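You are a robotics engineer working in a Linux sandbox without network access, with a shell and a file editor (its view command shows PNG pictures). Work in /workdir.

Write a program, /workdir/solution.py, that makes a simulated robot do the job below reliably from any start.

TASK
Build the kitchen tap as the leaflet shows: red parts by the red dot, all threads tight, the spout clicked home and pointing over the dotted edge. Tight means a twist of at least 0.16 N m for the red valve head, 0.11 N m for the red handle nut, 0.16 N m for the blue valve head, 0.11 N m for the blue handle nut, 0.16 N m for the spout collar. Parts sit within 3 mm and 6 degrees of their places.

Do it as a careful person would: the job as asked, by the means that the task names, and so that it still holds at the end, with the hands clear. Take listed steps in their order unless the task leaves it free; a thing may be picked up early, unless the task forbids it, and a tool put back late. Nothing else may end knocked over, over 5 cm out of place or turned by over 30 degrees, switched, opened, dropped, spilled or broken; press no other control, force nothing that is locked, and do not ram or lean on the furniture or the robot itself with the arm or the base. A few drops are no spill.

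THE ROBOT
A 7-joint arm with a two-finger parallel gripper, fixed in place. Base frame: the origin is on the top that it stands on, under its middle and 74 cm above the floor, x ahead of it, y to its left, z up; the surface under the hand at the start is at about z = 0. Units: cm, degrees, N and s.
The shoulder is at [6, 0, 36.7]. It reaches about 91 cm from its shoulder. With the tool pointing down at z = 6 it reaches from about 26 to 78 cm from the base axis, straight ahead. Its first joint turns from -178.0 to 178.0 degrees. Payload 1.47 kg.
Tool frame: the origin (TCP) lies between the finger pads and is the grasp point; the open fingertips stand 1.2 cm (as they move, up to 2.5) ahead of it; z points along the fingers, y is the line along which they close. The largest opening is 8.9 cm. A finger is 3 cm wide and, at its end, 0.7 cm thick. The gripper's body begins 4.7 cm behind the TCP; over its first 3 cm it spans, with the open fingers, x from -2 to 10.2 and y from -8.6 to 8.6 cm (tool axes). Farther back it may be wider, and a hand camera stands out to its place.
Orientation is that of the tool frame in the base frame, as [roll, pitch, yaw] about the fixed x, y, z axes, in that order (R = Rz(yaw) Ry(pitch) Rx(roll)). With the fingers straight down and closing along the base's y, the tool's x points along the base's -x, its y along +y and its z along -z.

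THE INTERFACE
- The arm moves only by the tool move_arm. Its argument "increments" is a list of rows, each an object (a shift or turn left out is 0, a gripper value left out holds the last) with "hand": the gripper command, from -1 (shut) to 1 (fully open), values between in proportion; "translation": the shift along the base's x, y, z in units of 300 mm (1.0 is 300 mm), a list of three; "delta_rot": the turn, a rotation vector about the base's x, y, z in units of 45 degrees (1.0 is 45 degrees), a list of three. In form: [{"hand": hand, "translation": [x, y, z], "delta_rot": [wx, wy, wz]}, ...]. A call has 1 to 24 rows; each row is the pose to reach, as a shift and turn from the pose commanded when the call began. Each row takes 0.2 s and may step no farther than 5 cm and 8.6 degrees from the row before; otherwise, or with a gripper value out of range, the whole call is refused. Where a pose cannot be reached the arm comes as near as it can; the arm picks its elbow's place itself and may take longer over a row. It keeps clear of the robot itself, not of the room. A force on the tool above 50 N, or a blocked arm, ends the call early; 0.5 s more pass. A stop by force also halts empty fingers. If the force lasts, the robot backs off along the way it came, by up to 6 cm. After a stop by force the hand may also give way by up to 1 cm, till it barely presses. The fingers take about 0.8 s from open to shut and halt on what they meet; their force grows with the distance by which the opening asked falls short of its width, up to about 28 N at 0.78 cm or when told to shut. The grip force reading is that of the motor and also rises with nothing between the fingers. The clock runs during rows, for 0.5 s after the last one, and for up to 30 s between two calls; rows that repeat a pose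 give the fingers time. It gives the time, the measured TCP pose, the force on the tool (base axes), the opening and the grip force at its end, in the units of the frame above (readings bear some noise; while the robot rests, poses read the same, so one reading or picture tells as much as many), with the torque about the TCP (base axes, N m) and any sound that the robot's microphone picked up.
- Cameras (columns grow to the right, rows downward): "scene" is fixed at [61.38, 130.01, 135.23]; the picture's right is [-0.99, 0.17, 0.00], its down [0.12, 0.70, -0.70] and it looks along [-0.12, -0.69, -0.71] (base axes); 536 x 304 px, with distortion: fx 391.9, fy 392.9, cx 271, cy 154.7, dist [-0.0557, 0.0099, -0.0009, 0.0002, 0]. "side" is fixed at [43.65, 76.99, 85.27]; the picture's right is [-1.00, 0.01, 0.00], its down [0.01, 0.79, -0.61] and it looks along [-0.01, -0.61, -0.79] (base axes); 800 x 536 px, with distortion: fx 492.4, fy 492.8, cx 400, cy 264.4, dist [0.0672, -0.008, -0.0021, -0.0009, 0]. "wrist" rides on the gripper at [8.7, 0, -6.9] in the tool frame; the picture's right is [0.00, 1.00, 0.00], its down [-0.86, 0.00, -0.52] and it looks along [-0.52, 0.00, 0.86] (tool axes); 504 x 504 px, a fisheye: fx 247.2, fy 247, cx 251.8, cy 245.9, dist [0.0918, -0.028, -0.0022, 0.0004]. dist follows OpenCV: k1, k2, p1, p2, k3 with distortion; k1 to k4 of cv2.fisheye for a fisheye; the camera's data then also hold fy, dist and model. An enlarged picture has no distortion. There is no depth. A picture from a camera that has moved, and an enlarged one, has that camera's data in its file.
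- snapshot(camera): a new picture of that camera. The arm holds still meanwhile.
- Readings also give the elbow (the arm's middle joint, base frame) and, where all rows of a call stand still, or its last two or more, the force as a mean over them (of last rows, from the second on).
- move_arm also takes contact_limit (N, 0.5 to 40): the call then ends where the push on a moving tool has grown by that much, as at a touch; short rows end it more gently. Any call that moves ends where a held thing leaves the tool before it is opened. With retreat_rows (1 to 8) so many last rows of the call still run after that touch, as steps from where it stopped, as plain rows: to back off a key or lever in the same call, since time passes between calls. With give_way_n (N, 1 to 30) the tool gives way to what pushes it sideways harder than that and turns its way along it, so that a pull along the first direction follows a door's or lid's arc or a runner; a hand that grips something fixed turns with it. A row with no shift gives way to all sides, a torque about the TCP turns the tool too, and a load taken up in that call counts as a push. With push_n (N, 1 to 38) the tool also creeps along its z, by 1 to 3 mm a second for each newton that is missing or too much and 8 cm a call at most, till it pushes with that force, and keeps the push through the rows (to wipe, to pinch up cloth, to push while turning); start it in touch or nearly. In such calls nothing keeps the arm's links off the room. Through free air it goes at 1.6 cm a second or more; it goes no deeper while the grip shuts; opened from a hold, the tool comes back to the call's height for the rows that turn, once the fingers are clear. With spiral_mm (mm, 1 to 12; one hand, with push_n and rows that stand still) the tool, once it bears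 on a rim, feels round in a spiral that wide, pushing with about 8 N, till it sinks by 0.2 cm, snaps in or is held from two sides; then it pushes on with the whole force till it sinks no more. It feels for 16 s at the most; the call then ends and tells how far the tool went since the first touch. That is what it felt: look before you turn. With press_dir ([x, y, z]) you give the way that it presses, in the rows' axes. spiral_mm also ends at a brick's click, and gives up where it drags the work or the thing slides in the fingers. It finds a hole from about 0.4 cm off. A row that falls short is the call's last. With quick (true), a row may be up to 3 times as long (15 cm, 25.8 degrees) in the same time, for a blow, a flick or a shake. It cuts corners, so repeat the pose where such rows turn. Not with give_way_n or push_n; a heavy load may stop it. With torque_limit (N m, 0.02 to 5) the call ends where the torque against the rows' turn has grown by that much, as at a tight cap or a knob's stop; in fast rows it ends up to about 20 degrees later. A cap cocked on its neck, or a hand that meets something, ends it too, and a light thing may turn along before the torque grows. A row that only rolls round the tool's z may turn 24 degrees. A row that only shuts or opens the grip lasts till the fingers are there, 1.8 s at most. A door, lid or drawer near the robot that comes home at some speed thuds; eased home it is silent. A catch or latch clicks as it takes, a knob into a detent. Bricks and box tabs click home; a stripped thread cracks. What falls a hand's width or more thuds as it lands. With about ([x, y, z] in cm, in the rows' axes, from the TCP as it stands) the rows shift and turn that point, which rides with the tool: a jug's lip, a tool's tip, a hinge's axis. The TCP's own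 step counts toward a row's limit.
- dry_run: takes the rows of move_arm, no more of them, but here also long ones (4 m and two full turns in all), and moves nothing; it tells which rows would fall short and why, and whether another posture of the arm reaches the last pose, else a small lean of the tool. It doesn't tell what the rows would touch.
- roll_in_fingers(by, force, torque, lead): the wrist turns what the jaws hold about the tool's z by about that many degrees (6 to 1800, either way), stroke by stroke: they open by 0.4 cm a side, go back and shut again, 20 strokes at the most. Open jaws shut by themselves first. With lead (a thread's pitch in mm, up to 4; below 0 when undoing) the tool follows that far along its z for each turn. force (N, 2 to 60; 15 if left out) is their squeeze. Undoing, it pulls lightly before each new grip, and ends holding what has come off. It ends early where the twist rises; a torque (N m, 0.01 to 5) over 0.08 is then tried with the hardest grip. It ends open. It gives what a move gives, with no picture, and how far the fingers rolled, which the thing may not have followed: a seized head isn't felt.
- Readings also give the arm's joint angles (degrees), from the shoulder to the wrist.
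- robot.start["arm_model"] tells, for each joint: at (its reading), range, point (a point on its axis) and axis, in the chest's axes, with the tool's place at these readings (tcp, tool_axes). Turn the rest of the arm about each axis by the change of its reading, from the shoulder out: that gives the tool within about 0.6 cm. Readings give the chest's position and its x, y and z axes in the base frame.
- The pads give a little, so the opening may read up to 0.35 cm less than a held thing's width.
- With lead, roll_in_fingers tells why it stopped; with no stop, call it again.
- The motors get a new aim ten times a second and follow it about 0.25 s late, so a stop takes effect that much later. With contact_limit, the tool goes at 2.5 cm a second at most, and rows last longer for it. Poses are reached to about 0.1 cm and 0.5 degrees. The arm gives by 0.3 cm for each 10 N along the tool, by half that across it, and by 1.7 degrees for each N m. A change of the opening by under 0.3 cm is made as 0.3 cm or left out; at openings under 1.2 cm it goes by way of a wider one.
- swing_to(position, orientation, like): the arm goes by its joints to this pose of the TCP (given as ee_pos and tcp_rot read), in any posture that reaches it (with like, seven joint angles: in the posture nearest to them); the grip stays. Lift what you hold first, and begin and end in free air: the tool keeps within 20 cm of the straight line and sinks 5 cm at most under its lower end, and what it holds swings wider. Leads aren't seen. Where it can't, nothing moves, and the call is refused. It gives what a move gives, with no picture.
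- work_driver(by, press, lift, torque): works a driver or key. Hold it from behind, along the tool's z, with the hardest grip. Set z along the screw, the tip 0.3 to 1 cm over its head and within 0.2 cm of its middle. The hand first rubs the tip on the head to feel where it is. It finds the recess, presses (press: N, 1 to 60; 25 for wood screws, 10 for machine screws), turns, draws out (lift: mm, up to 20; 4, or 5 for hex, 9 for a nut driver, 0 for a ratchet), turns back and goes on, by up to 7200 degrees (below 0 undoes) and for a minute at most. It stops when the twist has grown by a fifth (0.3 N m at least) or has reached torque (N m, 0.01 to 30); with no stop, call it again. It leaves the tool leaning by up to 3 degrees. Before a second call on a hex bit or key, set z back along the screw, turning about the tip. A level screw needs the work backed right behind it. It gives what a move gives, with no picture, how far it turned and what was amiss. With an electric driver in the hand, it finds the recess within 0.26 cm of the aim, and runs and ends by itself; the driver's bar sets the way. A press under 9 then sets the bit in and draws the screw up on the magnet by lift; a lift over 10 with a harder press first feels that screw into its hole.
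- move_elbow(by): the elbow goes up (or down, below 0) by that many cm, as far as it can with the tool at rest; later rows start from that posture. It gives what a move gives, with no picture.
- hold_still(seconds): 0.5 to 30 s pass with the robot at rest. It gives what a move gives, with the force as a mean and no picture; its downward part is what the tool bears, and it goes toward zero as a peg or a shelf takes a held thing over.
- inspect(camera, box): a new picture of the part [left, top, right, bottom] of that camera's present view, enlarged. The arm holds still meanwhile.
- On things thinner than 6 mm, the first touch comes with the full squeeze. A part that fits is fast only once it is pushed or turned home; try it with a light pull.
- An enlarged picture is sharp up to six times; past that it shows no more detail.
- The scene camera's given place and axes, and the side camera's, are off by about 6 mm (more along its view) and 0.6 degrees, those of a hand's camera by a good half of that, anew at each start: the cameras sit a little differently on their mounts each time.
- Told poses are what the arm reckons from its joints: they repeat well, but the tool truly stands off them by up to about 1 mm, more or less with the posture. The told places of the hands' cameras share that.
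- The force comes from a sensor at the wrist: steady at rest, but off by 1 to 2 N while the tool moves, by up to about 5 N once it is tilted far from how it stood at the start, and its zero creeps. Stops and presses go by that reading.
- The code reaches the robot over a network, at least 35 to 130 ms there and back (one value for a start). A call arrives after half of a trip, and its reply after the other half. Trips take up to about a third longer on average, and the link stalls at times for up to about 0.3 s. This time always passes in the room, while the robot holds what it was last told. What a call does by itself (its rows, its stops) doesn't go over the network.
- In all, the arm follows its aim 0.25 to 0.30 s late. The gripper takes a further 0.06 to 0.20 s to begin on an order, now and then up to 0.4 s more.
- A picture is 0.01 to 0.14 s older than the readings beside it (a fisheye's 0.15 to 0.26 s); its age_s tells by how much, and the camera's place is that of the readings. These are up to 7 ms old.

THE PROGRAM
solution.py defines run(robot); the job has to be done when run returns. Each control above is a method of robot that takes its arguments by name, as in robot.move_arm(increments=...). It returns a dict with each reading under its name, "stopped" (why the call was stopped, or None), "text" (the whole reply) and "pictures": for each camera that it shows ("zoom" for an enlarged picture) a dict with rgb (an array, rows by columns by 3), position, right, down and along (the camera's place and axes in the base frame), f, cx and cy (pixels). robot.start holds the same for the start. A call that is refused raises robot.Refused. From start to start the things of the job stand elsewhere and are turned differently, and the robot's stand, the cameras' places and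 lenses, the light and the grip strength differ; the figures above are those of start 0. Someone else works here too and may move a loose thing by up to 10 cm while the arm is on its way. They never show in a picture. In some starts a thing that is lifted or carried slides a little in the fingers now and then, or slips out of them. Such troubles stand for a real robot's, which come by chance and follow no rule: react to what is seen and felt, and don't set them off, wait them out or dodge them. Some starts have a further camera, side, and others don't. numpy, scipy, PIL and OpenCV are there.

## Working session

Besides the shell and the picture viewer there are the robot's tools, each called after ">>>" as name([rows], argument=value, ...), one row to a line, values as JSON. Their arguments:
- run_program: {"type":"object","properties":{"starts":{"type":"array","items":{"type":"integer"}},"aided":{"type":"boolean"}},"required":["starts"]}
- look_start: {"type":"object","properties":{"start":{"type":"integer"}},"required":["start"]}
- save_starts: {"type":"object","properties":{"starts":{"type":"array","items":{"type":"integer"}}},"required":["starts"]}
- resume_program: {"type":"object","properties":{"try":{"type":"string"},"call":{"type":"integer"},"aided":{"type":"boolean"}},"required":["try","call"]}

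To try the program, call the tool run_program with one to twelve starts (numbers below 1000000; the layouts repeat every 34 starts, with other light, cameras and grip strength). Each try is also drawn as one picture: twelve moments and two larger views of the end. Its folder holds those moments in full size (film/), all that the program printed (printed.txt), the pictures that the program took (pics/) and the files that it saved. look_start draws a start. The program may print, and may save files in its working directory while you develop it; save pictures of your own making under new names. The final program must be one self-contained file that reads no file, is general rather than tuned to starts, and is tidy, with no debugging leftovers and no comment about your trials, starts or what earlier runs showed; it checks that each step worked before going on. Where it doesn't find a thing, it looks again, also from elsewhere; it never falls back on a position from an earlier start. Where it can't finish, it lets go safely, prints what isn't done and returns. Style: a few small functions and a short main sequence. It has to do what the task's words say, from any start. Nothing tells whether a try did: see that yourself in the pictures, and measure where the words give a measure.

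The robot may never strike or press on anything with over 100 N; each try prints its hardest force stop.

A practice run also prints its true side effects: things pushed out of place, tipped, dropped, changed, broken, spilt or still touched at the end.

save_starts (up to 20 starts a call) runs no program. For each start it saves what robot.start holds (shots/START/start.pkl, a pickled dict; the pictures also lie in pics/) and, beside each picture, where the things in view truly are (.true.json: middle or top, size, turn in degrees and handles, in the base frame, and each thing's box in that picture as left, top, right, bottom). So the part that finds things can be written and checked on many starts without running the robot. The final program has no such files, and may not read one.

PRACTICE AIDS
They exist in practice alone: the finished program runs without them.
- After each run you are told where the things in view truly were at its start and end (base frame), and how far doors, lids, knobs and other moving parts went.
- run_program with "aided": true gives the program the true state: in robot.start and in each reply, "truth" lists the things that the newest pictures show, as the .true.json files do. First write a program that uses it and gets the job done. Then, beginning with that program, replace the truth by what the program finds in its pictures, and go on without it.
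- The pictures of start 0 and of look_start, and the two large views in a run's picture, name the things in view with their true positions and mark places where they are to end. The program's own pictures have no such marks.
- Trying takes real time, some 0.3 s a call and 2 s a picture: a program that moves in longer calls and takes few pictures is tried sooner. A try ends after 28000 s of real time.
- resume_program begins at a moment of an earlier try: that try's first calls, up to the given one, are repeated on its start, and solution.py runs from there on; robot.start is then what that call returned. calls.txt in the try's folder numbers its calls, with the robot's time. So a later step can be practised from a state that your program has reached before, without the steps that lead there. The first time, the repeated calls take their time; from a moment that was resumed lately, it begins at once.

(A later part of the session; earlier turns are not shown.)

```bash
cd /workdir && cat src/p6* src/p7*
```

```text
# ---------------------------------------------------------------- looking round

STATIONS = np.array([(-52, 6, 0), (-40, 21, 0), (-36, -5, 0), (-19, 3, 0), (0, 0, 0), (19, 3, 0), (36, -5, 0),
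                     (38, 24, 0), (52, 6, 0)])


def measure_tap(arm, tap):
    """Fits the tap, and how the camera truly sits on the hand, to close pictures from many sides."""
    decks, sockets, bench = [], [], Bench(tap)
    arm.rise(*polar(tap)[:2], 0, STAND)
    for over, twist, lean, distance in ((MIDDLE, 0, 0, 25), (BLUE_SIDE, -85, 15, 24), (RED_SIDE, -60, -10, 14),
                                        (MIDDLE, 0, -10, 13), (BLUE_SIDE, 60, -10, 14), (RED_SIDE, 85, 15, 24)):
        pose = turn(Z, polar(bench.socket(over))[1] + twist) @ turn(Y, lean) @ DOWN
        eye = place_of(bench.socket(over)) + Z * MOUTH - pose[:3, :3] @ [-0.35, 0, 0.94] * distance
        pose = shift(eye - place_of(pose @ arm.camera)) @ pose
        way = arm.way_to(pose, bench.obstacles())
        if way is not None:
            arm.travel(pose, bench.obstacles(), way)
            arm.settle()
            decks.append(arm.look(place_of(tap) + Z * DECK, 15))
            tops = [place_of(bench.socket(side)) + Z * SHOULDER for side in SIDES]
            sockets += [arm.look(top, 4.5) for top in tops if angle_between(top - eye, axis_of(pose @ arm.camera)) < 55]
    if len(decks) < 4:
        raise Trouble("the tap cannot be seen from all sides")
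    tap, _ = fit(SHAPES["deck"], tap, decks, (1, 0.7, 0.4, 0.2, 0.15), ON_TABLE, True)
    for view in sockets:
        view.pose = view.told @ inverse(decks[0].told) @ decks[0].pose
    tap, score = fit(SHAPES["sockets"], tap, sockets, (0.2, 0.15, 0.1, 0.06, 0.04, 0.04), ON_TABLE, True)
    say('tap', place_of(tap), heading(tap[:3, 0]), score, len(decks), len(sockets), 'mount', place_of(inverse(sockets[0].told) @ sockets[0].pose), turn_between(np.eye(4), inverse(sockets[0].told) @ sockets[0].pose))  #D
    import pickle; pickle.dump([[dict(pose=v.told, f=v.f, centre=v.centre, pixel=v.pixel, jpg=cv2.imencode('.png', v.rgb)[1], clear=np.packbits(v.clear)) for v in vs] for vs in (decks, sockets)] + [tap], open('cal.pkl', 'wb'))  #D
    return tap, inverse(sockets[0].told) @ sockets[0].pose, score


def find_tap(arm):
    for reach, bearing in itertools.product((38, 55, 30), (0, 35, -35, 70, -70, 110, -110)):
        try:
            arm.rise(reach, bearing, 0, STAND)
            tap, score = tap_in(arm.look(place_of(arm.pose) * FLAT, 26))
            say('tap seen', score)  #D
            if score > 0.28:
                tap, mount, score = measure_tap(arm, tap)
                if score > 0.35:
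                    arm.mount = mount
                    return tap
        except Trouble as trouble:
            print("Looking on for the tap:", trouble)
    raise Trouble("the tap's body is nowhere to be seen")


def overview(arm, bench, targets):
    """Pictures of the targets (place and radius) from a row of viewpoints, which differ from one time to the next."""
    along, across, twist = ((0, 3, 0), (8, 14, 25), (-8, -4, -25))[bench.surveys % 3]
    bench.surveys += 1
    stations = carry(bench.tap, STATIONS + [along, across, 0])
    stations = stations[np.argsort(heading(stations - FOOT) * -np.sign(polar(arm.pose)[1] or 1))]
    views = []
    for station in stations:
        arm.rise(norm(station - FOOT) + 2, heading(station - FOOT), twist, bench.obstacles())
        views += [arm.look(place, radius) for place, radius in targets if arm.sees(arm.pose, place, 50)]
    return views


def survey(arm, bench):
    """Looks over the whole table and lists the loose parts anew."""
    tiles = [(place, 18) for place in carry(bench.tap, grid([-40, -14, 14, 40], [-4, 22], [0]))]
    sides = [(place, 21) for place in carry(bench.tap, grid([-32, 32, 0][:2 + ("spout" in bench.strays)], [5], [10]))]
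    arm.set_opening(WIDEST)
    for _ in range(3):
        views = overview(arm, bench, tiles + ([] if bench.named("spout") else sides))
        keep_views(views, bench)  #D
        if (bench.boards or bench.add_fixtures(views)) and (bench.named("spout") or bench.add_spout(views)):
            return bench.list_parts(views)
    raise Trouble("the boards, the leaflet and the spout are not all to be seen")


def viewpoints(arm, target, distance, slant, obstacles):
    """Handy poses with a free view of the target from about this distance and slant, the best first."""
    reach, bearing = polar(shift(target))[:2]
    rows = grid(reach + np.arange(-20, 13, 4), bearing + np.degrees(np.arange(-12, 13, 4) / max(reach, 25)),
                target[2] + distance + np.array([-9, -5, 0, 6]), [0], [-15, 0, 15], [-80, -40, 0, 40, 80])
    poses = from_polar(rows[rows[:, 0] > 10])
    rays = place_of(poses @ arm.camera) - target
    cost = effort(poses) + ((norm(rays) - distance) / 4) ** 2 + ((angle_between(rays, Z) - slant) / 15) ** 2
    cost += abs(polar(poses)[:, 5]) / 60
    order = np.argsort(np.where(arm.sees(poses, target, 35), cost, np.inf))[:500]
    poses, rays = poses[order[cost[order] < 30]], rays[order[cost[order] < 30]]
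    sight = distances(obstacles, target + unit(rays)[:, None] * np.arange(4, 26)[:, None]).min(1) > 1.2
    clear = (gaps(obstacles, poses, hand_balls(WIDEST)).min(1) > 1.5) & arm.sees(poses, target, 35)
    return [*poses[clear & sight], *poses[clear & ~sight]]


def close_views(arm, bench, thing, count=2):
    """Pictures of a thing from different sides; the spout's bow must show in them."""
    target, radius = place_of(thing.pose), 5.5
    if thing.name == "spout":
        target, radius = carry(thing.pose, np.array([[4, 0, -2 if thing.stands else -4]]))[0], 12
    if arm.is_wound():
        arm.rise(*polar(shift(target))[:2], 0, bench.obstacles())
    arm.set_opening(WIDEST)
    views, tried = [], []
    for pose in viewpoints(arm, target, 14 + radius, (20, 28, 38)[bench.surveys % 3], bench.obstacles(thing)):
        ray = place_of(pose @ arm.camera) - target
        if len(views) == count or len(tried) > 12:
            break
        if (gaps(thing.obstacles(), pose, hand_balls(WIDEST)).min() > 1.5
                and (thing.name != "spout" or abs(unit(ray) @ thing.pose[:3, 1]) > 0.33)
                and all(angle_between(ray, view.eye - target) > 35 for view in views)
                and all(norm(place_of(pose - other)) > 5 for other in tried)):
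            tried.append(pose)
            way = arm.way_to(pose, bench.obstacles())
            if way is not None:
                arm.travel(pose, bench.obstacles(), way)
                views.append(arm.look(target, radius))
    if len(views) < 2:
        arm.rise(*polar(shift(target))[:2], 0, bench.obstacles())
        raise Trouble(f"the {thing.name} cannot be seen from close by")
    return views


def bed(bench, thing, views):
    """Takes a nearly upright part to stand flat on its floor, if the pictures bear that out."""
    shape, pose = SHAPES[thing.name], aligned(thing.pose, Z)
    pose[2, 3] = bench.floor_heights(place_of(pose)[None])[0] - shape.foot
    if thing.name != "spout" and tilt_of(thing.pose) < 30 and abs(pose[2, 3] - thing.pose[2, 3]) < 0.7:
        pose, score = fit(shape, pose, views, (0.15, 0.08, 0.05), (1, 1, 0.02, 0.001, 0.001, 10))
        say('  bedded', tilt_of(thing.pose), place_of(pose - thing.pose), thing.score, score)  #D
        thing.pose = pose if score > 0.75 * thing.score or pose[2, 3] > thing.pose[2, 3] else thing.pose


def confirms(seen, thing):
    """Whether what is seen is much what was clearly seen there before."""
    return (seen.name == thing.name and thing.score > 0.3 and norm(place_of(seen.pose - thing.pose)) < 0.8
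            and angle_between(axis_of(seen.pose), axis_of(thing.pose)) < 10)


def examine(arm, bench, thing):
    """Looks closely at where a thing is thought to be, and notes what is there. Gives the pictures."""
    thing.failures += 1
    views = close_views(arm, bench, thing)
    if thing.name == "spout":
        found = [spout_at(place_of(thing.pose), 1.5, views) if thing.stands else spout_near(bench, thing.pose, views, 0.6)]
    else:
        found = bench.recognise(place_of(thing.pose), views)
    best = max(found, key=evidence, default=None)
    say('  examined', thing.name, local(bench.tap, place_of(thing.pose)), [(t.name, round(t.score, 2), int(tilt_of(t.pose)), round(norm(place_of(t.pose - thing.pose)), 2)) for t in found])  #D
    keep(views, best or thing)  #D
    bench.doubtful = [guess for guess in bench.doubtful if norm(place_of(guess.pose - thing.pose)) > 2]
    if best is None or best.score < (0.32 if lies_on_tap(best) else 0.15 if confirms(best, thing) else 0.25):
        bench.loose.remove(thing)
    else:
        thing.name, thing.pose, thing.score = best.name, best.pose, best.score
        bed(bench, thing, views)
        bench.note(thing)
    return views


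def candidates(bench, name):
    """What may be a part of this name: what is listed as one, above all on the tap, then a few doubtful guesses."""
    yield from sorted(bench.named(name), key=lambda thing: (thing.failures - 3 * lies_on_tap(thing), -thing.score))
    for _ in range(3):
        for guess in [guess for guess in bench.doubtful if guess.name == name][:1]:
            bench.loose += [guess] if guess not in bench.loose else []
            yield guess


def find(arm, bench, name):
    """A loose part of this name, with close pictures of it. Looks over the table again if need be."""
    for attempt in range(5):
        if attempt:
            print(f"Looking for the {name} again")
            bench.strays |= {name} if attempt > 1 else set()
            survey(arm, bench)
        for thing in candidates(bench, name):
            views = examine(arm, bench, thing) if thing in bench.loose else None
            if thing in bench.named(name):
                return thing, views
    raise Lost(f"the {name} is nowhere to be seen")


# ---------------------------------------------------------------- choosing a hold

PLAY = 1.2  # by how much the fingers open wider than what they take


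@dataclasses.dataclass
class Plan:
    hold: np.ndarray  # the tool in the part's frame
    goal: np.ndarray  # where the part is taken to
    onto_tap: bool
    way: np.ndarray = None  # the hand's way to the part


def holds_of(bench, thing):
    """The ways to hold a part, as deep as its floor allows: poses of the tool in its frame, their leans and costs."""
    spins = {"handle": range(45, 360, 90), "spout": (-105, -90, -75, 75, 90, 105)}.get(thing.name, range(0, 360, 15))
    leans = [0, *np.outer([-1, 1], [7, 14, 18, *range(22, 140 if tilt_of(thing.pose) < 120 else 180, 8)]).ravel()]
    ways = itertools.product((1, 0.5), (-1.15, -0.9, -0.5, 0, 0.5), spins, leans)
    rows = np.array([(height, depth, share, offset * np.sign(lean), spin, lean, number)
                     for share, offset, spin, lean in ways if lean or not offset
                     for number, (height, depth) in enumerate(thing.kind.grips)])
    height, depth, share, offset, spin, lean, cost = rows.T
    holds = on_axis(thing.name, height) @ turn(Z, spin) @ turn(Y, lean) @ DOWN
    holds = holds @ shift(np.outer(offset, X) + np.outer(depth * share - fingertip(thing.kind.width), Z))
    pads = np.outer([-1, 1], thing.kind.width / 2 + np.array([0, 0.7 + PLAY / 2])).ravel()
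    tips = carry(thing.pose @ holds, grid(np.linspace(-1.5, 1.5, 25), pads, [fingertip(thing.kind.width)])).reshape(-1, 3)
    sunk = np.maximum(bench.floor_heights(tips) + 0.03 - tips[:, 2], 0).reshape(len(holds), -1).max(1)
    back = sunk / np.maximum(-axis_of(thing.pose @ holds)[:, 2], 0.1)
    share = share - back / depth
    cost = np.where(share > 0.25, cost + (1 - share) ** 2 * 8 + offset ** 2 / 3, np.inf)
    return holds @ shift(np.outer(-back, Z)), lean, cost


def holds_by_bow():
    """The upright spout is held nearly over its weight, with the camera looking down along its stem."""
    leans = np.arange(0, 43, 7)
    holds = shift(place_of(spout_bend(60))) @ turn(Z, 180) @ turn(Y, leans) @ DOWN
    return backed(holds, fingertip(KINDS["spout"].width) - 1.5), leans, ((leans - 35) / 12) ** 2


def crowding(obstacles, poses, opening):
    """How little room the hand has at each pose; infinite where it would touch something."""
    balls = hand_balls(opening)
    room = gaps(obstacles, poses, balls)
    wanted = np.where(balls[:, 3] > 0.1, 0.7, 0.05)
    return np.where(room.min(1) > 0, (np.maximum(1 - room / wanted, 0) ** 2).max(1) * 2, np.inf)


def grasps(bench, thing):
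    """The holds that are in reach and have room where the thing lies: hold, lean and cost."""
    holds, leans, costs = holds_by_bow() if thing.name == "spout" and thing.stands else holds_of(bench, thing)
    poses = thing.pose @ holds
    costs = costs + effort(poses) + (leans / 60) ** 2
    order = np.argsort(costs)[:min(np.isfinite(costs).sum(), 2500)]
    others, everything = ([obstacle for obstacle in obstacles if distances([obstacle], place_of(thing.pose)[None], 45) < 45]
                          for obstacles in (bench.obstacles(thing), bench.obstacles()))
    for obstacles, distance, play in ((others, 0, 0), (everything, 0, PLAY), (everything, 2, PLAY), (everything, 5, PLAY)):
        costs[order] += crowding(obstacles, backed(poses[order], distance), thing.kind.width + play) / 2
        order = order[np.isfinite(costs[order])]
    return [(holds[k], leans[k], costs[k]) for k in order[np.argsort(costs[order])]]


def seats(bench, thing, side):
    """The poses in which a part may sit on the tap. A fallen spout is first stood there, pointing any way."""
    spins = {"spout": [0] if thing.stands else range(-120, 121, 15), "handle": range(0, 360, 90)}
    return bench.seat(thing.name, side) @ turn(Z, spins.get(thing.name, range(0, 360, 15)))


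def free_spots(bench, thing):
    """Places to set a part down where the hand can come straight from above, their room and their costs.

    Only the part that is due next may stand on the deck, and a place that was tried counts as worse.
    """
    kind, spots = thing.kind, [carry(board, grid(*[np.arange(-9, 10, 3)] * 2, [0])) for board in bench.boards]
    if thing.name == LEAFLET[len(bench.fitted)][0]:
        spots.append(carry(bench.tap, grid([-4.5, 4.5], [4.2], [DECK])))
    spots, (height, depth) = np.vstack(spots), kind.grips[0]
    room = distances(bench.rails + bench.fixtures + obstacles_of(t for t in bench.loose + bench.fitted if t is not thing),
                     spots + Z * 0.5, 9) - kind.bulk[0][0]
    hands = shift(spots + Z * (max(height - depth, 0.1) + fingertip(kind.width)))[:, None] @ turn(Z, np.arange(0, 360, 30)) @ DOWN
    hands = hands.reshape(-1, 4, 4)
    costs = 3 * effort(hands) + sum(crowding(bench.obstacles(thing), backed(hands, back), kind.width + PLAY) for back in (0, 5))
    costs = costs.reshape(len(spots), -1).min(1) + np.maximum(4 - room, 0)
    costs += (norm(spots - place_of(thing.pose)) + norm(spots - place_of(bench.tap))) / 30
    costs += sum(2 * (norm((spots - place)[:, :2]) < 2) for name, place in bench.put_down if name == thing.name)
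    best = [k for k in np.argsort(costs) if room[k] > 1 and costs[k] < 14][:20]
    return spots[best], room[best], costs[best]


def stands(bench, thing):
    """Poses in which to set a part down on a board or the deck, with their costs.

    It rights itself from a tilt. Failing that it is laid where the hand can lean over it next time.
    """
    spots, room, costs = free_spots(bench, thing)
    radius, foot = thing.kind.bulk[0][0], SHAPES[thing.name].foot
    number, bearing = grid(range(len(spots)), np.arange(0, 360, 15)).astype(int).T
    frames, toppling = shift(spots[number]) @ turn(Z, bearing), np.degrees(np.arctan(-radius / foot))
    lying = frames @ shift(Z * radius) @ turn(Y, -90)
    again = [lying @ turn(Y, 46) @ DOWN @ turn(Z, twist) @ shift(-Z * 1.5) for twist in (0, 180)]
    again = np.min([effort(pose) + crowding(bench.obstacles(thing), backed(pose, 1.5), 2 * radius + PLAY) for pose in again], 0)
    laying = 14 + again + np.where(room[number] + radius + foot > 1, 0, np.inf)
    ways = [(toppling * k / 4, 0, k * k) for k in range(4)] + [(90, 0, laying), (90, 0.6, laying + 3), (105, 0.3, laying + 3)]
    ways += [(0, 0.6, 2)] if toppling > 50 else []
    return (np.vstack([frames @ shift(Z * (rise_of(thing.name, tilt) + drop)) @ turn(Y, -tilt) for tilt, drop, _ in ways]),
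            np.hstack([costs[number] + cost for _, _, cost in ways]))


def lays(bench, thing):
    """Poses in which to lay the spout on a board, so that the hand can lean over its stem, with their costs."""
    spots = np.vstack([carry(board, grid(*[np.arange(-6, 7, 3)] * 2, [1.05])) for board in bench.boards])
    number, bearing, face = grid(range(len(spots)), np.arange(0, 360, 30), [-90, 90]).astype(int).T
    poses = shift(spots[number]) @ turn(Z, bearing) @ turn(X, face) @ shift([-3, 0, 3])
    again = backed(poses @ shift(-Z * 2) @ turn(Z, face) @ turn(Y, 42) @ DOWN, 3.5)
    room = gaps(bench.rails + bench.fixtures, poses, Thing("spout", np.eye(4)).hull()).min(1)
    return poses, np.where(room > 0.5, 3 * effort(again) + crowding(bench.obstacles(thing), again, 3), np.inf)


def best_goals(bench, thing, hold, poses, costs):
    """Of these goals for the part, the few best for this hold, with their costs."""
    costs, width = costs + effort(poses @ hold), thing.kind.width
    order = np.nonzero(np.isfinite(costs))[0]
    costs[order] += crowding(bench.floors, poses[order] @ hold, width) / 4
    order = np.argsort(costs)[:min(np.isfinite(costs).sum(), 100)]
    obstacles = bench.obstacles(thing)
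    for distance, play in ((0, 0), (0, PLAY), (4, PLAY)):
        costs[order] += crowding(obstacles, backed(poses[order] @ hold, distance), width + play) / 2
        order = order[np.isfinite(costs[order])]
    return [(costs[k], poses[k]) for k in order[np.argsort(costs[order])][:3]]


def plans_onto_tap(bench, thing, options, side):
    """A part goes straight onto the tap only if it stands upright, and a threaded one only if it is held upright.

    A fallen spout has to be held by its stem, so that the camera sees its foot.
    """
    kind = thing.kind
    if thing.name != "spout":
        options = [grasp for grasp in options if thing.stands and abs(grasp[1]) <= (0 if kind.twist else 25)]
    elif not thing.stands:
        options = [(hold, lean, cost) for hold, lean, cost in options if 25 < lean < 63 and place_of(hold)[2] < 0.5]
    lift = shift(Z * (kind.caught - kind.seat) * 0.5)
    goals = seats(bench, thing, side)
    for hold, lean, cost in options[:60]:
        for further, goal in best_goals(bench, thing, hold, lift @ goals, np.zeros(len(goals))):
            yield cost + 2 * further + abs(lean) / 10, Plan(hold, inverse(lift) @ goal, True)


def plans_to_stand(bench, thing, options):
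    goals, known = lays(bench, thing) if thing.name == "spout" else stands(bench, thing), {}
    for hold, _, cost in options:
        own = turn(Z, 0 if thing.name == "spout" else -heading(hold[:3, 0] / 1000 - axis_of(hold)))
        key = tuple((own @ hold).round(1).ravel())
        if key not in known and len(known) < 400 and sum(map(bool, known.values())) < 40:
            known[key] = best_goals(bench, thing, own @ hold, *goals)
        for further, goal in known.get(key, ()):
            yield cost + further, Plan(hold, goal @ own, False)


def lifted(thing, pose):
    """The tool's pose once the thing has come free of where it was."""
    return shift(axis_of(thing.pose) * 5 if thing.name == "spout" and thing.stands else Z) @ pose


def above(kind):
    """From how high over its seat a part is lowered."""
    return shift(Z * (kind.entry + 1.2 - kind.seat))


def rehearse(arm, bench, thing, plan):
    """Makes a dry run of the way to the part and the way on to its goal; tells how many of the two can be gone."""
    pick, put, there = thing.pose @ plan.hold, plan.goal @ plan.hold, []
    if not arm.held:
        approach = line(backed(pick, 5), pick)
        ways = free_ways(arm.aim, backed(pick, 5), bench.obstacles(), arm.balls())
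        plan.way = next((way for way in ways if arm.can_follow([*way, *approach])), None)
        if plan.way is None:
            return 0
        there = [*plan.way, *approach]
    start, end = lifted(thing, pick), (above(thing.kind) if plan.onto_tap else shift(Z * 1.5)) @ put
    balls = np.vstack([hand_balls(thing.kind.width), Thing(thing.name, inverse(plan.hold)).hull()])
    return 1 + any(arm.can_follow([*there, start, *way, put]) for way in free_ways(start, end, bench.obstacles(thing), balls))


def first_feasible(arm, bench, thing, plans):
    """The cheapest plan that a dry run bears out."""
    failed = []
    for _, plan in sorted(plans, key=lambda option: option[0]):
        stops = np.array([thing.pose @ plan.hold, plan.goal @ plan.hold])
        if len(failed) < 20 and all(norm(turn_between(stops[:len(other)], other)).max() > 10 for other in failed):
            legs = rehearse(arm, bench, thing, plan)
            if legs == 2:
                return plan
            failed.append(stops[:legs + 1])
    return None


def plan_for(arm, bench, thing, side=None):
    """How to take a part onto the tap, or else to where it can be taken anew; None if there is no room for that."""
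    arm.set_opening(thing.kind.width + PLAY)
    options = grasps(bench, thing)
    for attempt in range(2 if options else 0):
        if attempt:
            arm.rise(*polar(thing.pose)[:2], 0, bench.obstacles())
        plan = first_feasible(arm, bench, thing, plans_onto_tap(bench, thing, options, side)) if side in SIDES else None
        if plan is None and not (thing.name == "spout" and thing.stands):
            plan = first_feasible(arm, bench, thing, plans_to_stand(bench, thing, options))
        if plan:
            return plan
    return None
```

```bash
cd /workdir && cat src/p8*
```

```text
# ---------------------------------------------------------------- handling a part

PECKS = np.vstack([np.zeros(3), *(turn(Z, np.arange(count) * 720 / count)[:, :3, 0] * radius
                                  for radius, count in ((0.11, 5), (0.19, 9), (0.28, 13)))])


def foot_of(thing):
    return place_of(thing.pose) + axis_of(thing.pose) * SHAPES[thing.name].foot


def held_foot(arm):
    return carry(arm.pose, foot_of(arm.held)[None])[0]


def take(arm, bench, thing, views, plan):
    """Has a last look at the thing, and grips it."""
    shape = SHAPES[thing.name]
    arm.travel(backed(thing.pose @ plan.hold, 5), bench.obstacles(), plan.way)
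    last = arm.look(place_of(thing.pose), 4)
    before = thing.pose  #D
    fits = [fit(shape, thing.pose, some, (0.2, 0.15, 0.08, 0.05), (0.3, 0.3, 0.02, 0.2, 0.2, 2))[0]
            for some in ([*views, last, last], [last])]
    together, alone = (agreement(last, shape, pose) for pose in fits)
    thing.pose = fits[int(alone > 1.15 * together + 0.04 and thing.name != "spout")]
    say('  last look', place_of(thing.pose), 'moved', place_of(thing.pose - before), together, alone, 'hold', place_of(plan.hold), 'tool', polar(thing.pose @ plan.hold), plan.onto_tap)  #D
    keep([last], thing, 'last')  #D
    if thing.name != "spout" and max(together, alone) < 0.12:
        raise Trouble(f"the {thing.name} is no longer where it was")
    grip(arm, thing, plan)
    bench.loose.remove(thing)
    arm.go(lifted(thing, arm.aim), 0.5)


def grip(arm, thing, plan):
    """Feels its way in and shuts. For a thin gasket the fingers go on till they touch what it lies on."""
    kind, goal = thing.kind, thing.pose @ plan.hold
    deepest = backed(goal, -0.2 * (thing.name == "gasket"))
    if arm.feel_to(deepest):
        arm.trim(deepest)
    elif place_of(inverse(arm.pose) @ goal)[2] > 0.35:
        raise Trouble(f"the fingers met something on their way to the {thing.name}")
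    else:
        say('  touched short by', place_of(inverse(arm.pose) @ goal), arm.force)  #D
        arm.go(shift(Z * 0.05) @ arm.aim)
    in_tool = inverse(arm.pose) @ thing.pose
    arm.set_opening(kind.pinch)
    say('  gripped', arm.opening, arm.reply['grasp_force'], 'off', place_of(in_tool - inverse(plan.hold)), 'F', arm.force)  #D
    if not (arm.is_holding() and 0.7 * kind.width - 0.2 < arm.opening < kind.width + 0.4 + 0.3 * (thing.name == "spout")):
        raise Trouble(f"the fingers did not close on the {thing.name}")
    arm.held = Thing(thing.name, shift(Y * (inverse(plan.hold) - in_tool)[1, 3]) @ in_tool)


def look_at_held(arm):
    """Measures how the part sits between the fingers, where it may have slid or swung."""
    held, shape = arm.held, SHAPES[arm.held.name]
    if not arm.is_holding():
        raise Trouble(f"the {held.name} has slipped out")
    if held.name == "spout" and tilt_of(arm.pose @ held.pose) > 60:
        return
    view = arm.look(held_foot(arm), 6) if held.name == "spout" else arm.look(place_of(arm.pose @ held.pose), 4)
    view.pose = inverse(arm.pose) @ view.pose
    if held.name == "spout":
        pose, score = spout_in_hand(view, held.pose)
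        say('  spout in hand', foot_of(Thing('spout', pose)) - foot_of(held), score)  #D
        held.pose = pose if score > 0.26 else held.pose
        keep([view], held, 'held')  #D
        if score <= 0.26:
            raise Trouble("the spout's foot is not to be seen")
        return
    pose, score = fit(shape, held.pose, [view], (0.12, 0.08, 0.05), (0.03, 0.02, 0.1, 0.3, 1, 0.3))
    swings = np.array([turned(held.pose, Y * angle) for angle in range(-30, 31, 3)])
    slides = grid(np.arange(-0.6, 0.61, 0.1), [0], np.arange(-1, 1.51, 0.1))
    slid, slid_score = max((fit(shape, guess, [view], (0.12, 0.08, 0.05), (0.5, 0.02, 0.5, 0.5, 5, 0.5))
                            for guess, _ in search(shape, swings, slides, [view])), key=lambda result: result[1])
    say('  in hand', *[(place_of(p - held.pose), turn_between(held.pose, p).round(), round(s, 2)) for p, s in ((pose, score), (slid, slid_score))], 'SLID' * int(slid_score > 1.15 * score + 0.04))  #D
    held.pose, held.score = (slid, slid_score) if slid_score > 1.15 * score + 0.04 else (pose, score)
    keep([view], held, 'held')  #D


def bring(arm, bench, pose):
    """Carries the held part to this pose."""
    arm.travel(pose @ inverse(arm.held.pose), bench.obstacles())
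    look_at_held(arm)
    arm.go(pose @ inverse(arm.held.pose), 1)
    arm.trim(pose @ inverse(arm.held.pose))


def let_go(arm, width):
    arm.set_opening(width + PLAY)
    arm.held = None
    arm.go(backed(arm.aim, 6.5), 1.5)


def set_down(arm, bench, plan):
    name, kind = arm.held.name, arm.held.kind
    bring(arm, bench, shift(Z * 1.5) @ plan.goal)
    arm.feel_to(shift(-Z * 2.5) @ arm.aim)
    pose = arm.pose @ arm.held.pose
    say('  set down', place_of(pose - plan.goal), 'at', local(bench.tap, place_of(pose)), tilt_of(pose))  #D
    let_go(arm, kind.width)
    bench.loose.append(Thing(name, pose if tilt_of(pose) > 60 else aligned(pose, Z)))
    bench.put_down.append((name, place_of(pose)))


def stand_spout(arm, bench, pose, kind):
    """Leaves the spout standing loosely in its block or its socket."""
    insert(arm, bench, pose, kind)
    let_go(arm, kind.width)
    bench.loose.append(Thing("spout", pose))


def put_aside(arm, bench):
    """Sets down what the hand holds, wherever there is room; held by its bow, the spout goes back into its block."""
    if arm.held.name == "spout" and abs(arm.held.pose[1, 1]) > 0.9:
        return stand_spout(arm, bench, bench.holder, SPOUT_IN_BLOCK)
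    thing = Thing(arm.held.name, arm.pose @ arm.held.pose)
    options = [(inverse(arm.held.pose), 0, 0)]
    plan = first_feasible(arm, bench, thing, plans_to_stand(bench, thing, options))
    if plan is None:
        raise Lost(f"there is no room to set the {thing.name} down")
    set_down(arm, bench, plan)


# ---------------------------------------------------------------- fitting a part to the tap

def lower(arm, point, target, force=8):
    """Takes a point of the tool down to the target in short steps, giving way to the side where it is pushed.

    Gives the height at which the point arrives, or at which it presses with the force.
    """
    rest = arm.force
    for _ in range(80):
        push, error = arm.force - rest, target - carry(arm.pose, point[None])[0]
        say('     ', error, push) if norm(push) > 2 else 0  #D
        if push[2] > 0.75 * force or error[2] > -0.03 or (arm.held and not arm.is_holding()):
            break
        aside = np.clip(error, -0.1, 0.1) * 0.7 if norm(push[:2]) < 1.2 else push * 0.015
        arm.follow([shift(aside * FLAT + Z * max(error[2], -0.03 * min(force - push[2], 8))) @ arm.aim])
    return target[2] - error[2]


def sighted(arm, bench, goal):
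    """The goal, shifted to where the camera sees the bare socket from the pose that the arm is in."""
    view = arm.look(place_of(goal), 4)
    tap, score = fit(SHAPES["sockets"], bench.tap, [view], (0.15, 0.1, 0.06, 0.04), (0.2, 0.2, *[0.001] * 4))
    say('  socket seen', place_of(tap - bench.tap), score)  #D
    keep([view], Thing('sockets', tap, score), 'socket')  #D
    return shift(place_of(tap - bench.tap)) @ goal if score > 0.3 else goal


def insert(arm, bench, goal, kind):
    """Lowers the held part onto its socket, feeling round for the way where it is stopped. Gives its height.

    A gasket has too little play to be fitted once it has slid. It may swing where it is stopped, and so may
    the spout, for which that touch also tells how far it has slid along its stem.
    """
    name, gripped = arm.held.name, arm.held.pose
    bring(arm, bench, above(kind) @ goal)
    if name == "gasket":
        if norm(place_of(arm.held.pose - gripped)) > 0.25:
            raise Trouble("the gasket has slid in the fingers")
        goal = sighted(arm, bench, goal)
    seat = foot_of(Thing(name, goal))
    for peck in PECKS[:10] if name == "gasket" else PECKS:
        arm.go(shift((seat + peck - held_foot(arm)) * FLAT) @ arm.aim)
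        height = lower(arm, foot_of(arm.held), seat + peck - Z * 0.05)
        say('  peck', peck[:2], 'height', height, 'off', (held_foot(arm) - seat)[:2], 'F', arm.force)  #D
        if height < kind.caught or not arm.is_holding():
            return height
        arm.go(shift(Z * 0.6) @ arm.aim)
        if name == "spout" and height > kind.entry + 0.15:
            arm.held.pose = arm.held.pose @ shift(Z * (kind.entry - height))
        if name in ("gasket", "spout") and height > kind.entry - 0.7:
            bring(arm, bench, above(kind) @ goal)
    arm.go(shift(Z * (kind.entry + 1.2 - held_foot(arm)[2])) @ arm.aim, 0.5)
    raise Trouble(f"the {name} does not go on")


def over_socket(arm, socket, height):
    """The tool pointing down over the socket, turned as it is now."""
    pose = aligned(arm.aim, -Z)
    pose[:3, 3] = place_of(socket) + Z * height
    return pose


def feel_height(arm, socket, name, at_most):
    """The height of the part on the socket, by a touch on its top; a part that sits high is pressed down."""
    kind = KINDS[name]
    opening, top = kind.probe
    reach = top + fingertip(opening)
    start = over_socket(arm, socket, at_most + reach + 0.8)
    arm.go(shift(Z * max(0, start[2, 3] - arm.aim[2, 3])) @ arm.aim)
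    arm.go(over_socket(arm, socket, max(start[2, 3], arm.aim[2, 3])))
    arm.set_opening(opening)
    arm.go(start)
    arm.trim(start)
    arm.feel_to(over_socket(arm, socket, kind.seat + reach - 0.8))
    height = arm.pose[2, 3] - reach
    say('  felt', name, height, 'off', (place_of(arm.pose) - place_of(socket))[:2], 'open', arm.opening)  #D
    if height > kind.seat + 0.15 and not kind.twist:
        height = lower(arm, np.zeros(3), place_of(socket) + Z * (kind.seat + reach - 0.1), 12) - reach
        say('  pressed', height)  #D
    arm.go(shift(Z * (at_most + 1.5 - height)) @ arm.aim)
    return height


def screw_down(arm, socket, name):
    """Turns a part that rests on its thread till it is tight; tells whether it became so."""
    kind = KINDS[name]
    arm.set_opening(kind.width + 0.8)
    arm.held = None
    centred = over_socket(arm, socket, arm.pose[2, 3])
    arm.go(centred)
    arm.trim(centred)
    for _ in range(3):
        arm.note(arm.robot.roll_in_fingers(by=1080, torque=kind.twist, lead=kind.lead))
        arm.aim, arm.asked = arm.pose, arm.opening
        say('  rolled', arm.pose[2, 3] - centred[2, 3], arm.opening, arm.force, arm.reply['joint angles'][2::4], extra(arm.reply))  #D
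        if arm.reply["stopped"]:
            break
    tight = "rose to the torque" in (arm.reply["stopped"] or "")
    let_go(arm, kind.width)
    arm.unwind()
    return tight


def push_spout_home(arm):
    """Pushes the spout till it clicks; tells whether it then withstands a light pull."""
    for _ in range(30):
        arm.follow([shift(-Z * 0.2) @ arm.aim])
        say('  push', held_foot(arm), arm.force, extra(arm.reply)) if arm.force[2] > 12 else 0  #D
        if "heard" in arm.reply["text"] or arm.force[2] > 36:
            break
    pressed = arm.pose[2, 3]
    while arm.force[2] > -5 and arm.pose[2, 3] < pressed + 0.4 and arm.aim[2, 3] < pressed + 1:
        arm.follow([shift(Z * 0.15 + arm.force * FLAT * 0.01) @ arm.aim])
    say('  pulled', arm.pose[2, 3] - pressed, arm.force)  #D
    return arm.pose[2, 3] < pressed + 0.4


def fit_spout(arm, bench, plan):
    for _ in range(3):
        insert(arm, bench, plan.goal, KINDS["spout"])
        if not arm.is_holding():
            break
        if push_spout_home(arm):
            return let_go(arm, KINDS["spout"].width)
        print("The spout is not home yet")
        arm.go(shift(Z * (KINDS["spout"].entry + 1.2 - held_foot(arm)[2])) @ arm.aim, 0.5)
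    raise Trouble("the spout does not go home")


def put_on(arm, bench, plan, socket):
    """Puts the held part on its socket and lets go. Gives how high it may sit, and whether all went as it should."""
    name, kind = arm.held.name, arm.held.kind
    try:
        height = insert(arm, bench, plan.goal, kind)
    except Trouble:
        if arm.is_holding() or norm(place_of(arm.pose - socket)[:2]) > 4:
            raise
        print(f"The {name} has slipped out over its socket")
        height = kind.entry
    guided = arm.is_holding()
    if kind.twist and guided:
        return height, screw_down(arm, socket, name)
    let_go(arm, kind.width)
    return height, guided


def check_fallen(arm, bench, name, seat):
    """Makes sure by a close look that a part which fell onto its socket lies as it should."""
    thing = Thing(name, seat)
    bench.loose.append(thing)
    examine(arm, bench, thing)
    if thing not in bench.named(name):
        survey(arm, bench)
        raise Trouble(f"the {name} has come off the tap")
    if tilt_of(thing.pose) > 8 or norm(place_of(thing.pose - seat)) > 0.35:
        raise Trouble(f"the {name} sits askew")
    bench.loose.remove(thing)


def fit_held(arm, bench, plan, side):
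    """Fits the held part to its socket, and takes it anew as long as it is felt to sit too high."""
    name, kind, socket = arm.held.name, arm.held.kind, bench.socket(side)
    for _ in range(3):
        height, well = put_on(arm, bench, plan, socket)
        height = feel_height(arm, socket, name, height)
        level = kind.seat - 0.25 < height < kind.seat + 0.3
        if level and well:
            return
        bench.strays.add(name)
        if height <= kind.seat - 0.25:
            survey(arm, bench)
            raise Trouble(f"the {name} has come off the tap")
        if name == "gasket" or (level and not kind.twist):
            return check_fallen(arm, bench, name, plan.goal)
        print(f"The {name} is not home yet")
        thing = Thing(name, shift(Z * (height - kind.seat)) @ plan.goal)
        bench.loose.append(thing)
        arm.set_opening(kind.width + PLAY)
        arm.go(backed(thing.pose @ plan.hold, 6.5))
        grip(arm, thing, plan)
        bench.loose.remove(thing)
        arm.go(shift(Z * max(kind.entry + 1.2 - height, 0)) @ arm.aim, 0.5, contact_limit=10)
    raise Trouble(f"the {name} does not go home")


def free_hand(arm, bench):
    """Empties the hand and takes it clear, after a step that failed."""
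    if arm.held and arm.is_holding():
        return put_aside(arm, bench)
    slipped, arm.held = arm.held, None
    arm.set_opening(min(arm.opening + PLAY, WIDEST))
    if arm.pose[2, 3] < 20:
        arm.go(backed(arm.aim, 5), 1.5)
    if slipped:
        print(f"The {slipped.name} has slipped out")
        bench.strays.add(slipped.name)
        survey(arm, bench)


def make_room(arm, bench, thing):
    """Has a close look at the nearest other part, and moves it away if that did not help before."""
    apart = {other: norm(place_of(other.pose - thing.pose)) for other in bench.loose if other.name != "spout"}
    near = [other for other in apart if other is not thing and apart[other] < 9]
    if not near:
        raise Trouble(f"the hand does not get at the {thing.name}")
    other = min(near, key=lambda other: apart[other] + other.failures)
    views = examine(arm, bench, other)
    plan = plan_for(arm, bench, other) if other in bench.loose and thing.failures > 1 else None
    if plan:
        take(arm, bench, other, views, plan)
        set_down(arm, bench, plan)


def fit_part(arm, bench, name, side):
    """Finds a part, stands it up if need be, and fits it."""
    troubled = False
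    for _ in range(16):
        try:
            if troubled:
                free_hand(arm, bench)
            troubled = False
            thing, views = find(arm, bench, name)
            plan = plan_for(arm, bench, thing, side)
            if plan is None:
                say('TROUBLE', 'no room')  #D
                make_room(arm, bench, thing)
                continue
            take(arm, bench, thing, views, plan)
            if not plan.onto_tap:
                set_down(arm, bench, plan)
            elif name != "spout":
                return fit_held(arm, bench, plan, side)
            elif thing.stands:
                return fit_spout(arm, bench, plan)
            else:
                stand_spout(arm, bench, plan.goal, thing.kind)
        except Lost:
            raise
        except (Trouble, arm.robot.Refused) as trouble:
            print("Trying again:", trouble)
            say('TROUBLE', trouble, arm.reply['joint angles'])  #D
            troubled = True
    raise Lost(f"the {name} could not be fitted")


def aim_spout(arm, bench):
    """Looks where the fitted spout points, and swivels it by its bow till that is over the dotted edge."""
    spout, seat = bench.fitted[-1], bench.seat("spout", MIDDLE)
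    for _ in range(4):
        views = close_views(arm, bench, spout)
        seen = spout_at(place_of(seat), 0.3, views)
        error = wrap(heading(seen.pose[:3, 0]) - heading(seat[:3, 0]))
        say('  spout points', error, place_of(seen.pose - seat), tilt_of(seen.pose), seen.score)  #D
        keep(views, seen)  #D
        if seen.score < 0.2:
            continue
        if abs(error) < 2.5:
            return
        spout.pose = seat @ turn(Z, error)
        holds = shift([5, 0, 6.7]) @ turn(Z, [0, 180]) @ DOWN
        hold = holds[effort(seat @ holds).argmin()]
        arm.set_opening(spout.kind.width + 2)
        arm.travel(backed(spout.pose @ hold, 5), bench.obstacles())
        if arm.feel_to(spout.pose @ hold):
            arm.set_opening(spout.kind.width + 0.1)
            arm.follow(seat @ turn(Z, np.linspace(error, 0, int(abs(error) / 2) + 2)) @ hold, contact_limit=15)
        let_go(arm, spout.kind.width)
    raise Lost("the spout is not seen to point over the dotted edge")


# ---------------------------------------------------------------- the job

def withdraw(arm, bench):
    """Leaves the hand empty and high above the table."""
    try:
        if arm.held and arm.is_holding():
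            put_aside(arm, bench)
    except (Trouble, arm.robot.Refused):
        arm.feel_to(shift(-Z * arm.pose[2, 3]) @ arm.aim)
    try:
        if arm.pose[2, 3] < 22:
            let_go(arm, arm.opening)
        arm.rise(HANDY, polar(arm.aim)[1], 0, bench.obstacles() if bench else STAND)
    except (Trouble, arm.robot.Refused) as trouble:
        print("The hand is not quite clear:", trouble)


def run(robot):
    import dev; dev.add_picture(robot)  #D
    arm, bench = Arm(robot), None
    bench = dev.resume(arm, globals())  #D
    try:
        if bench: return dev.go_on(arm, bench, globals())  #D
        bench = Bench(find_tap(arm))
        survey(arm, bench)
        return dev.go_on(arm, bench, globals())  #D
        for name, side in LEAFLET:
            fit_part(arm, bench, name, side)
            bench.fitted.append(Thing(name, bench.seat(name, side)))
        aim_spout(arm, bench)
        print("The tap is built.")
    except (Trouble, robot.Refused) as trouble:
        left = [f"{name} {SIDES[side]}" for name, side in LEAFLET[len(bench.fitted) if bench else 0:]]
        print(f"Cannot finish: {trouble}. Not done: {', '.join(left) or 'pointing the spout'}.")
    withdraw(arm, bench)
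```

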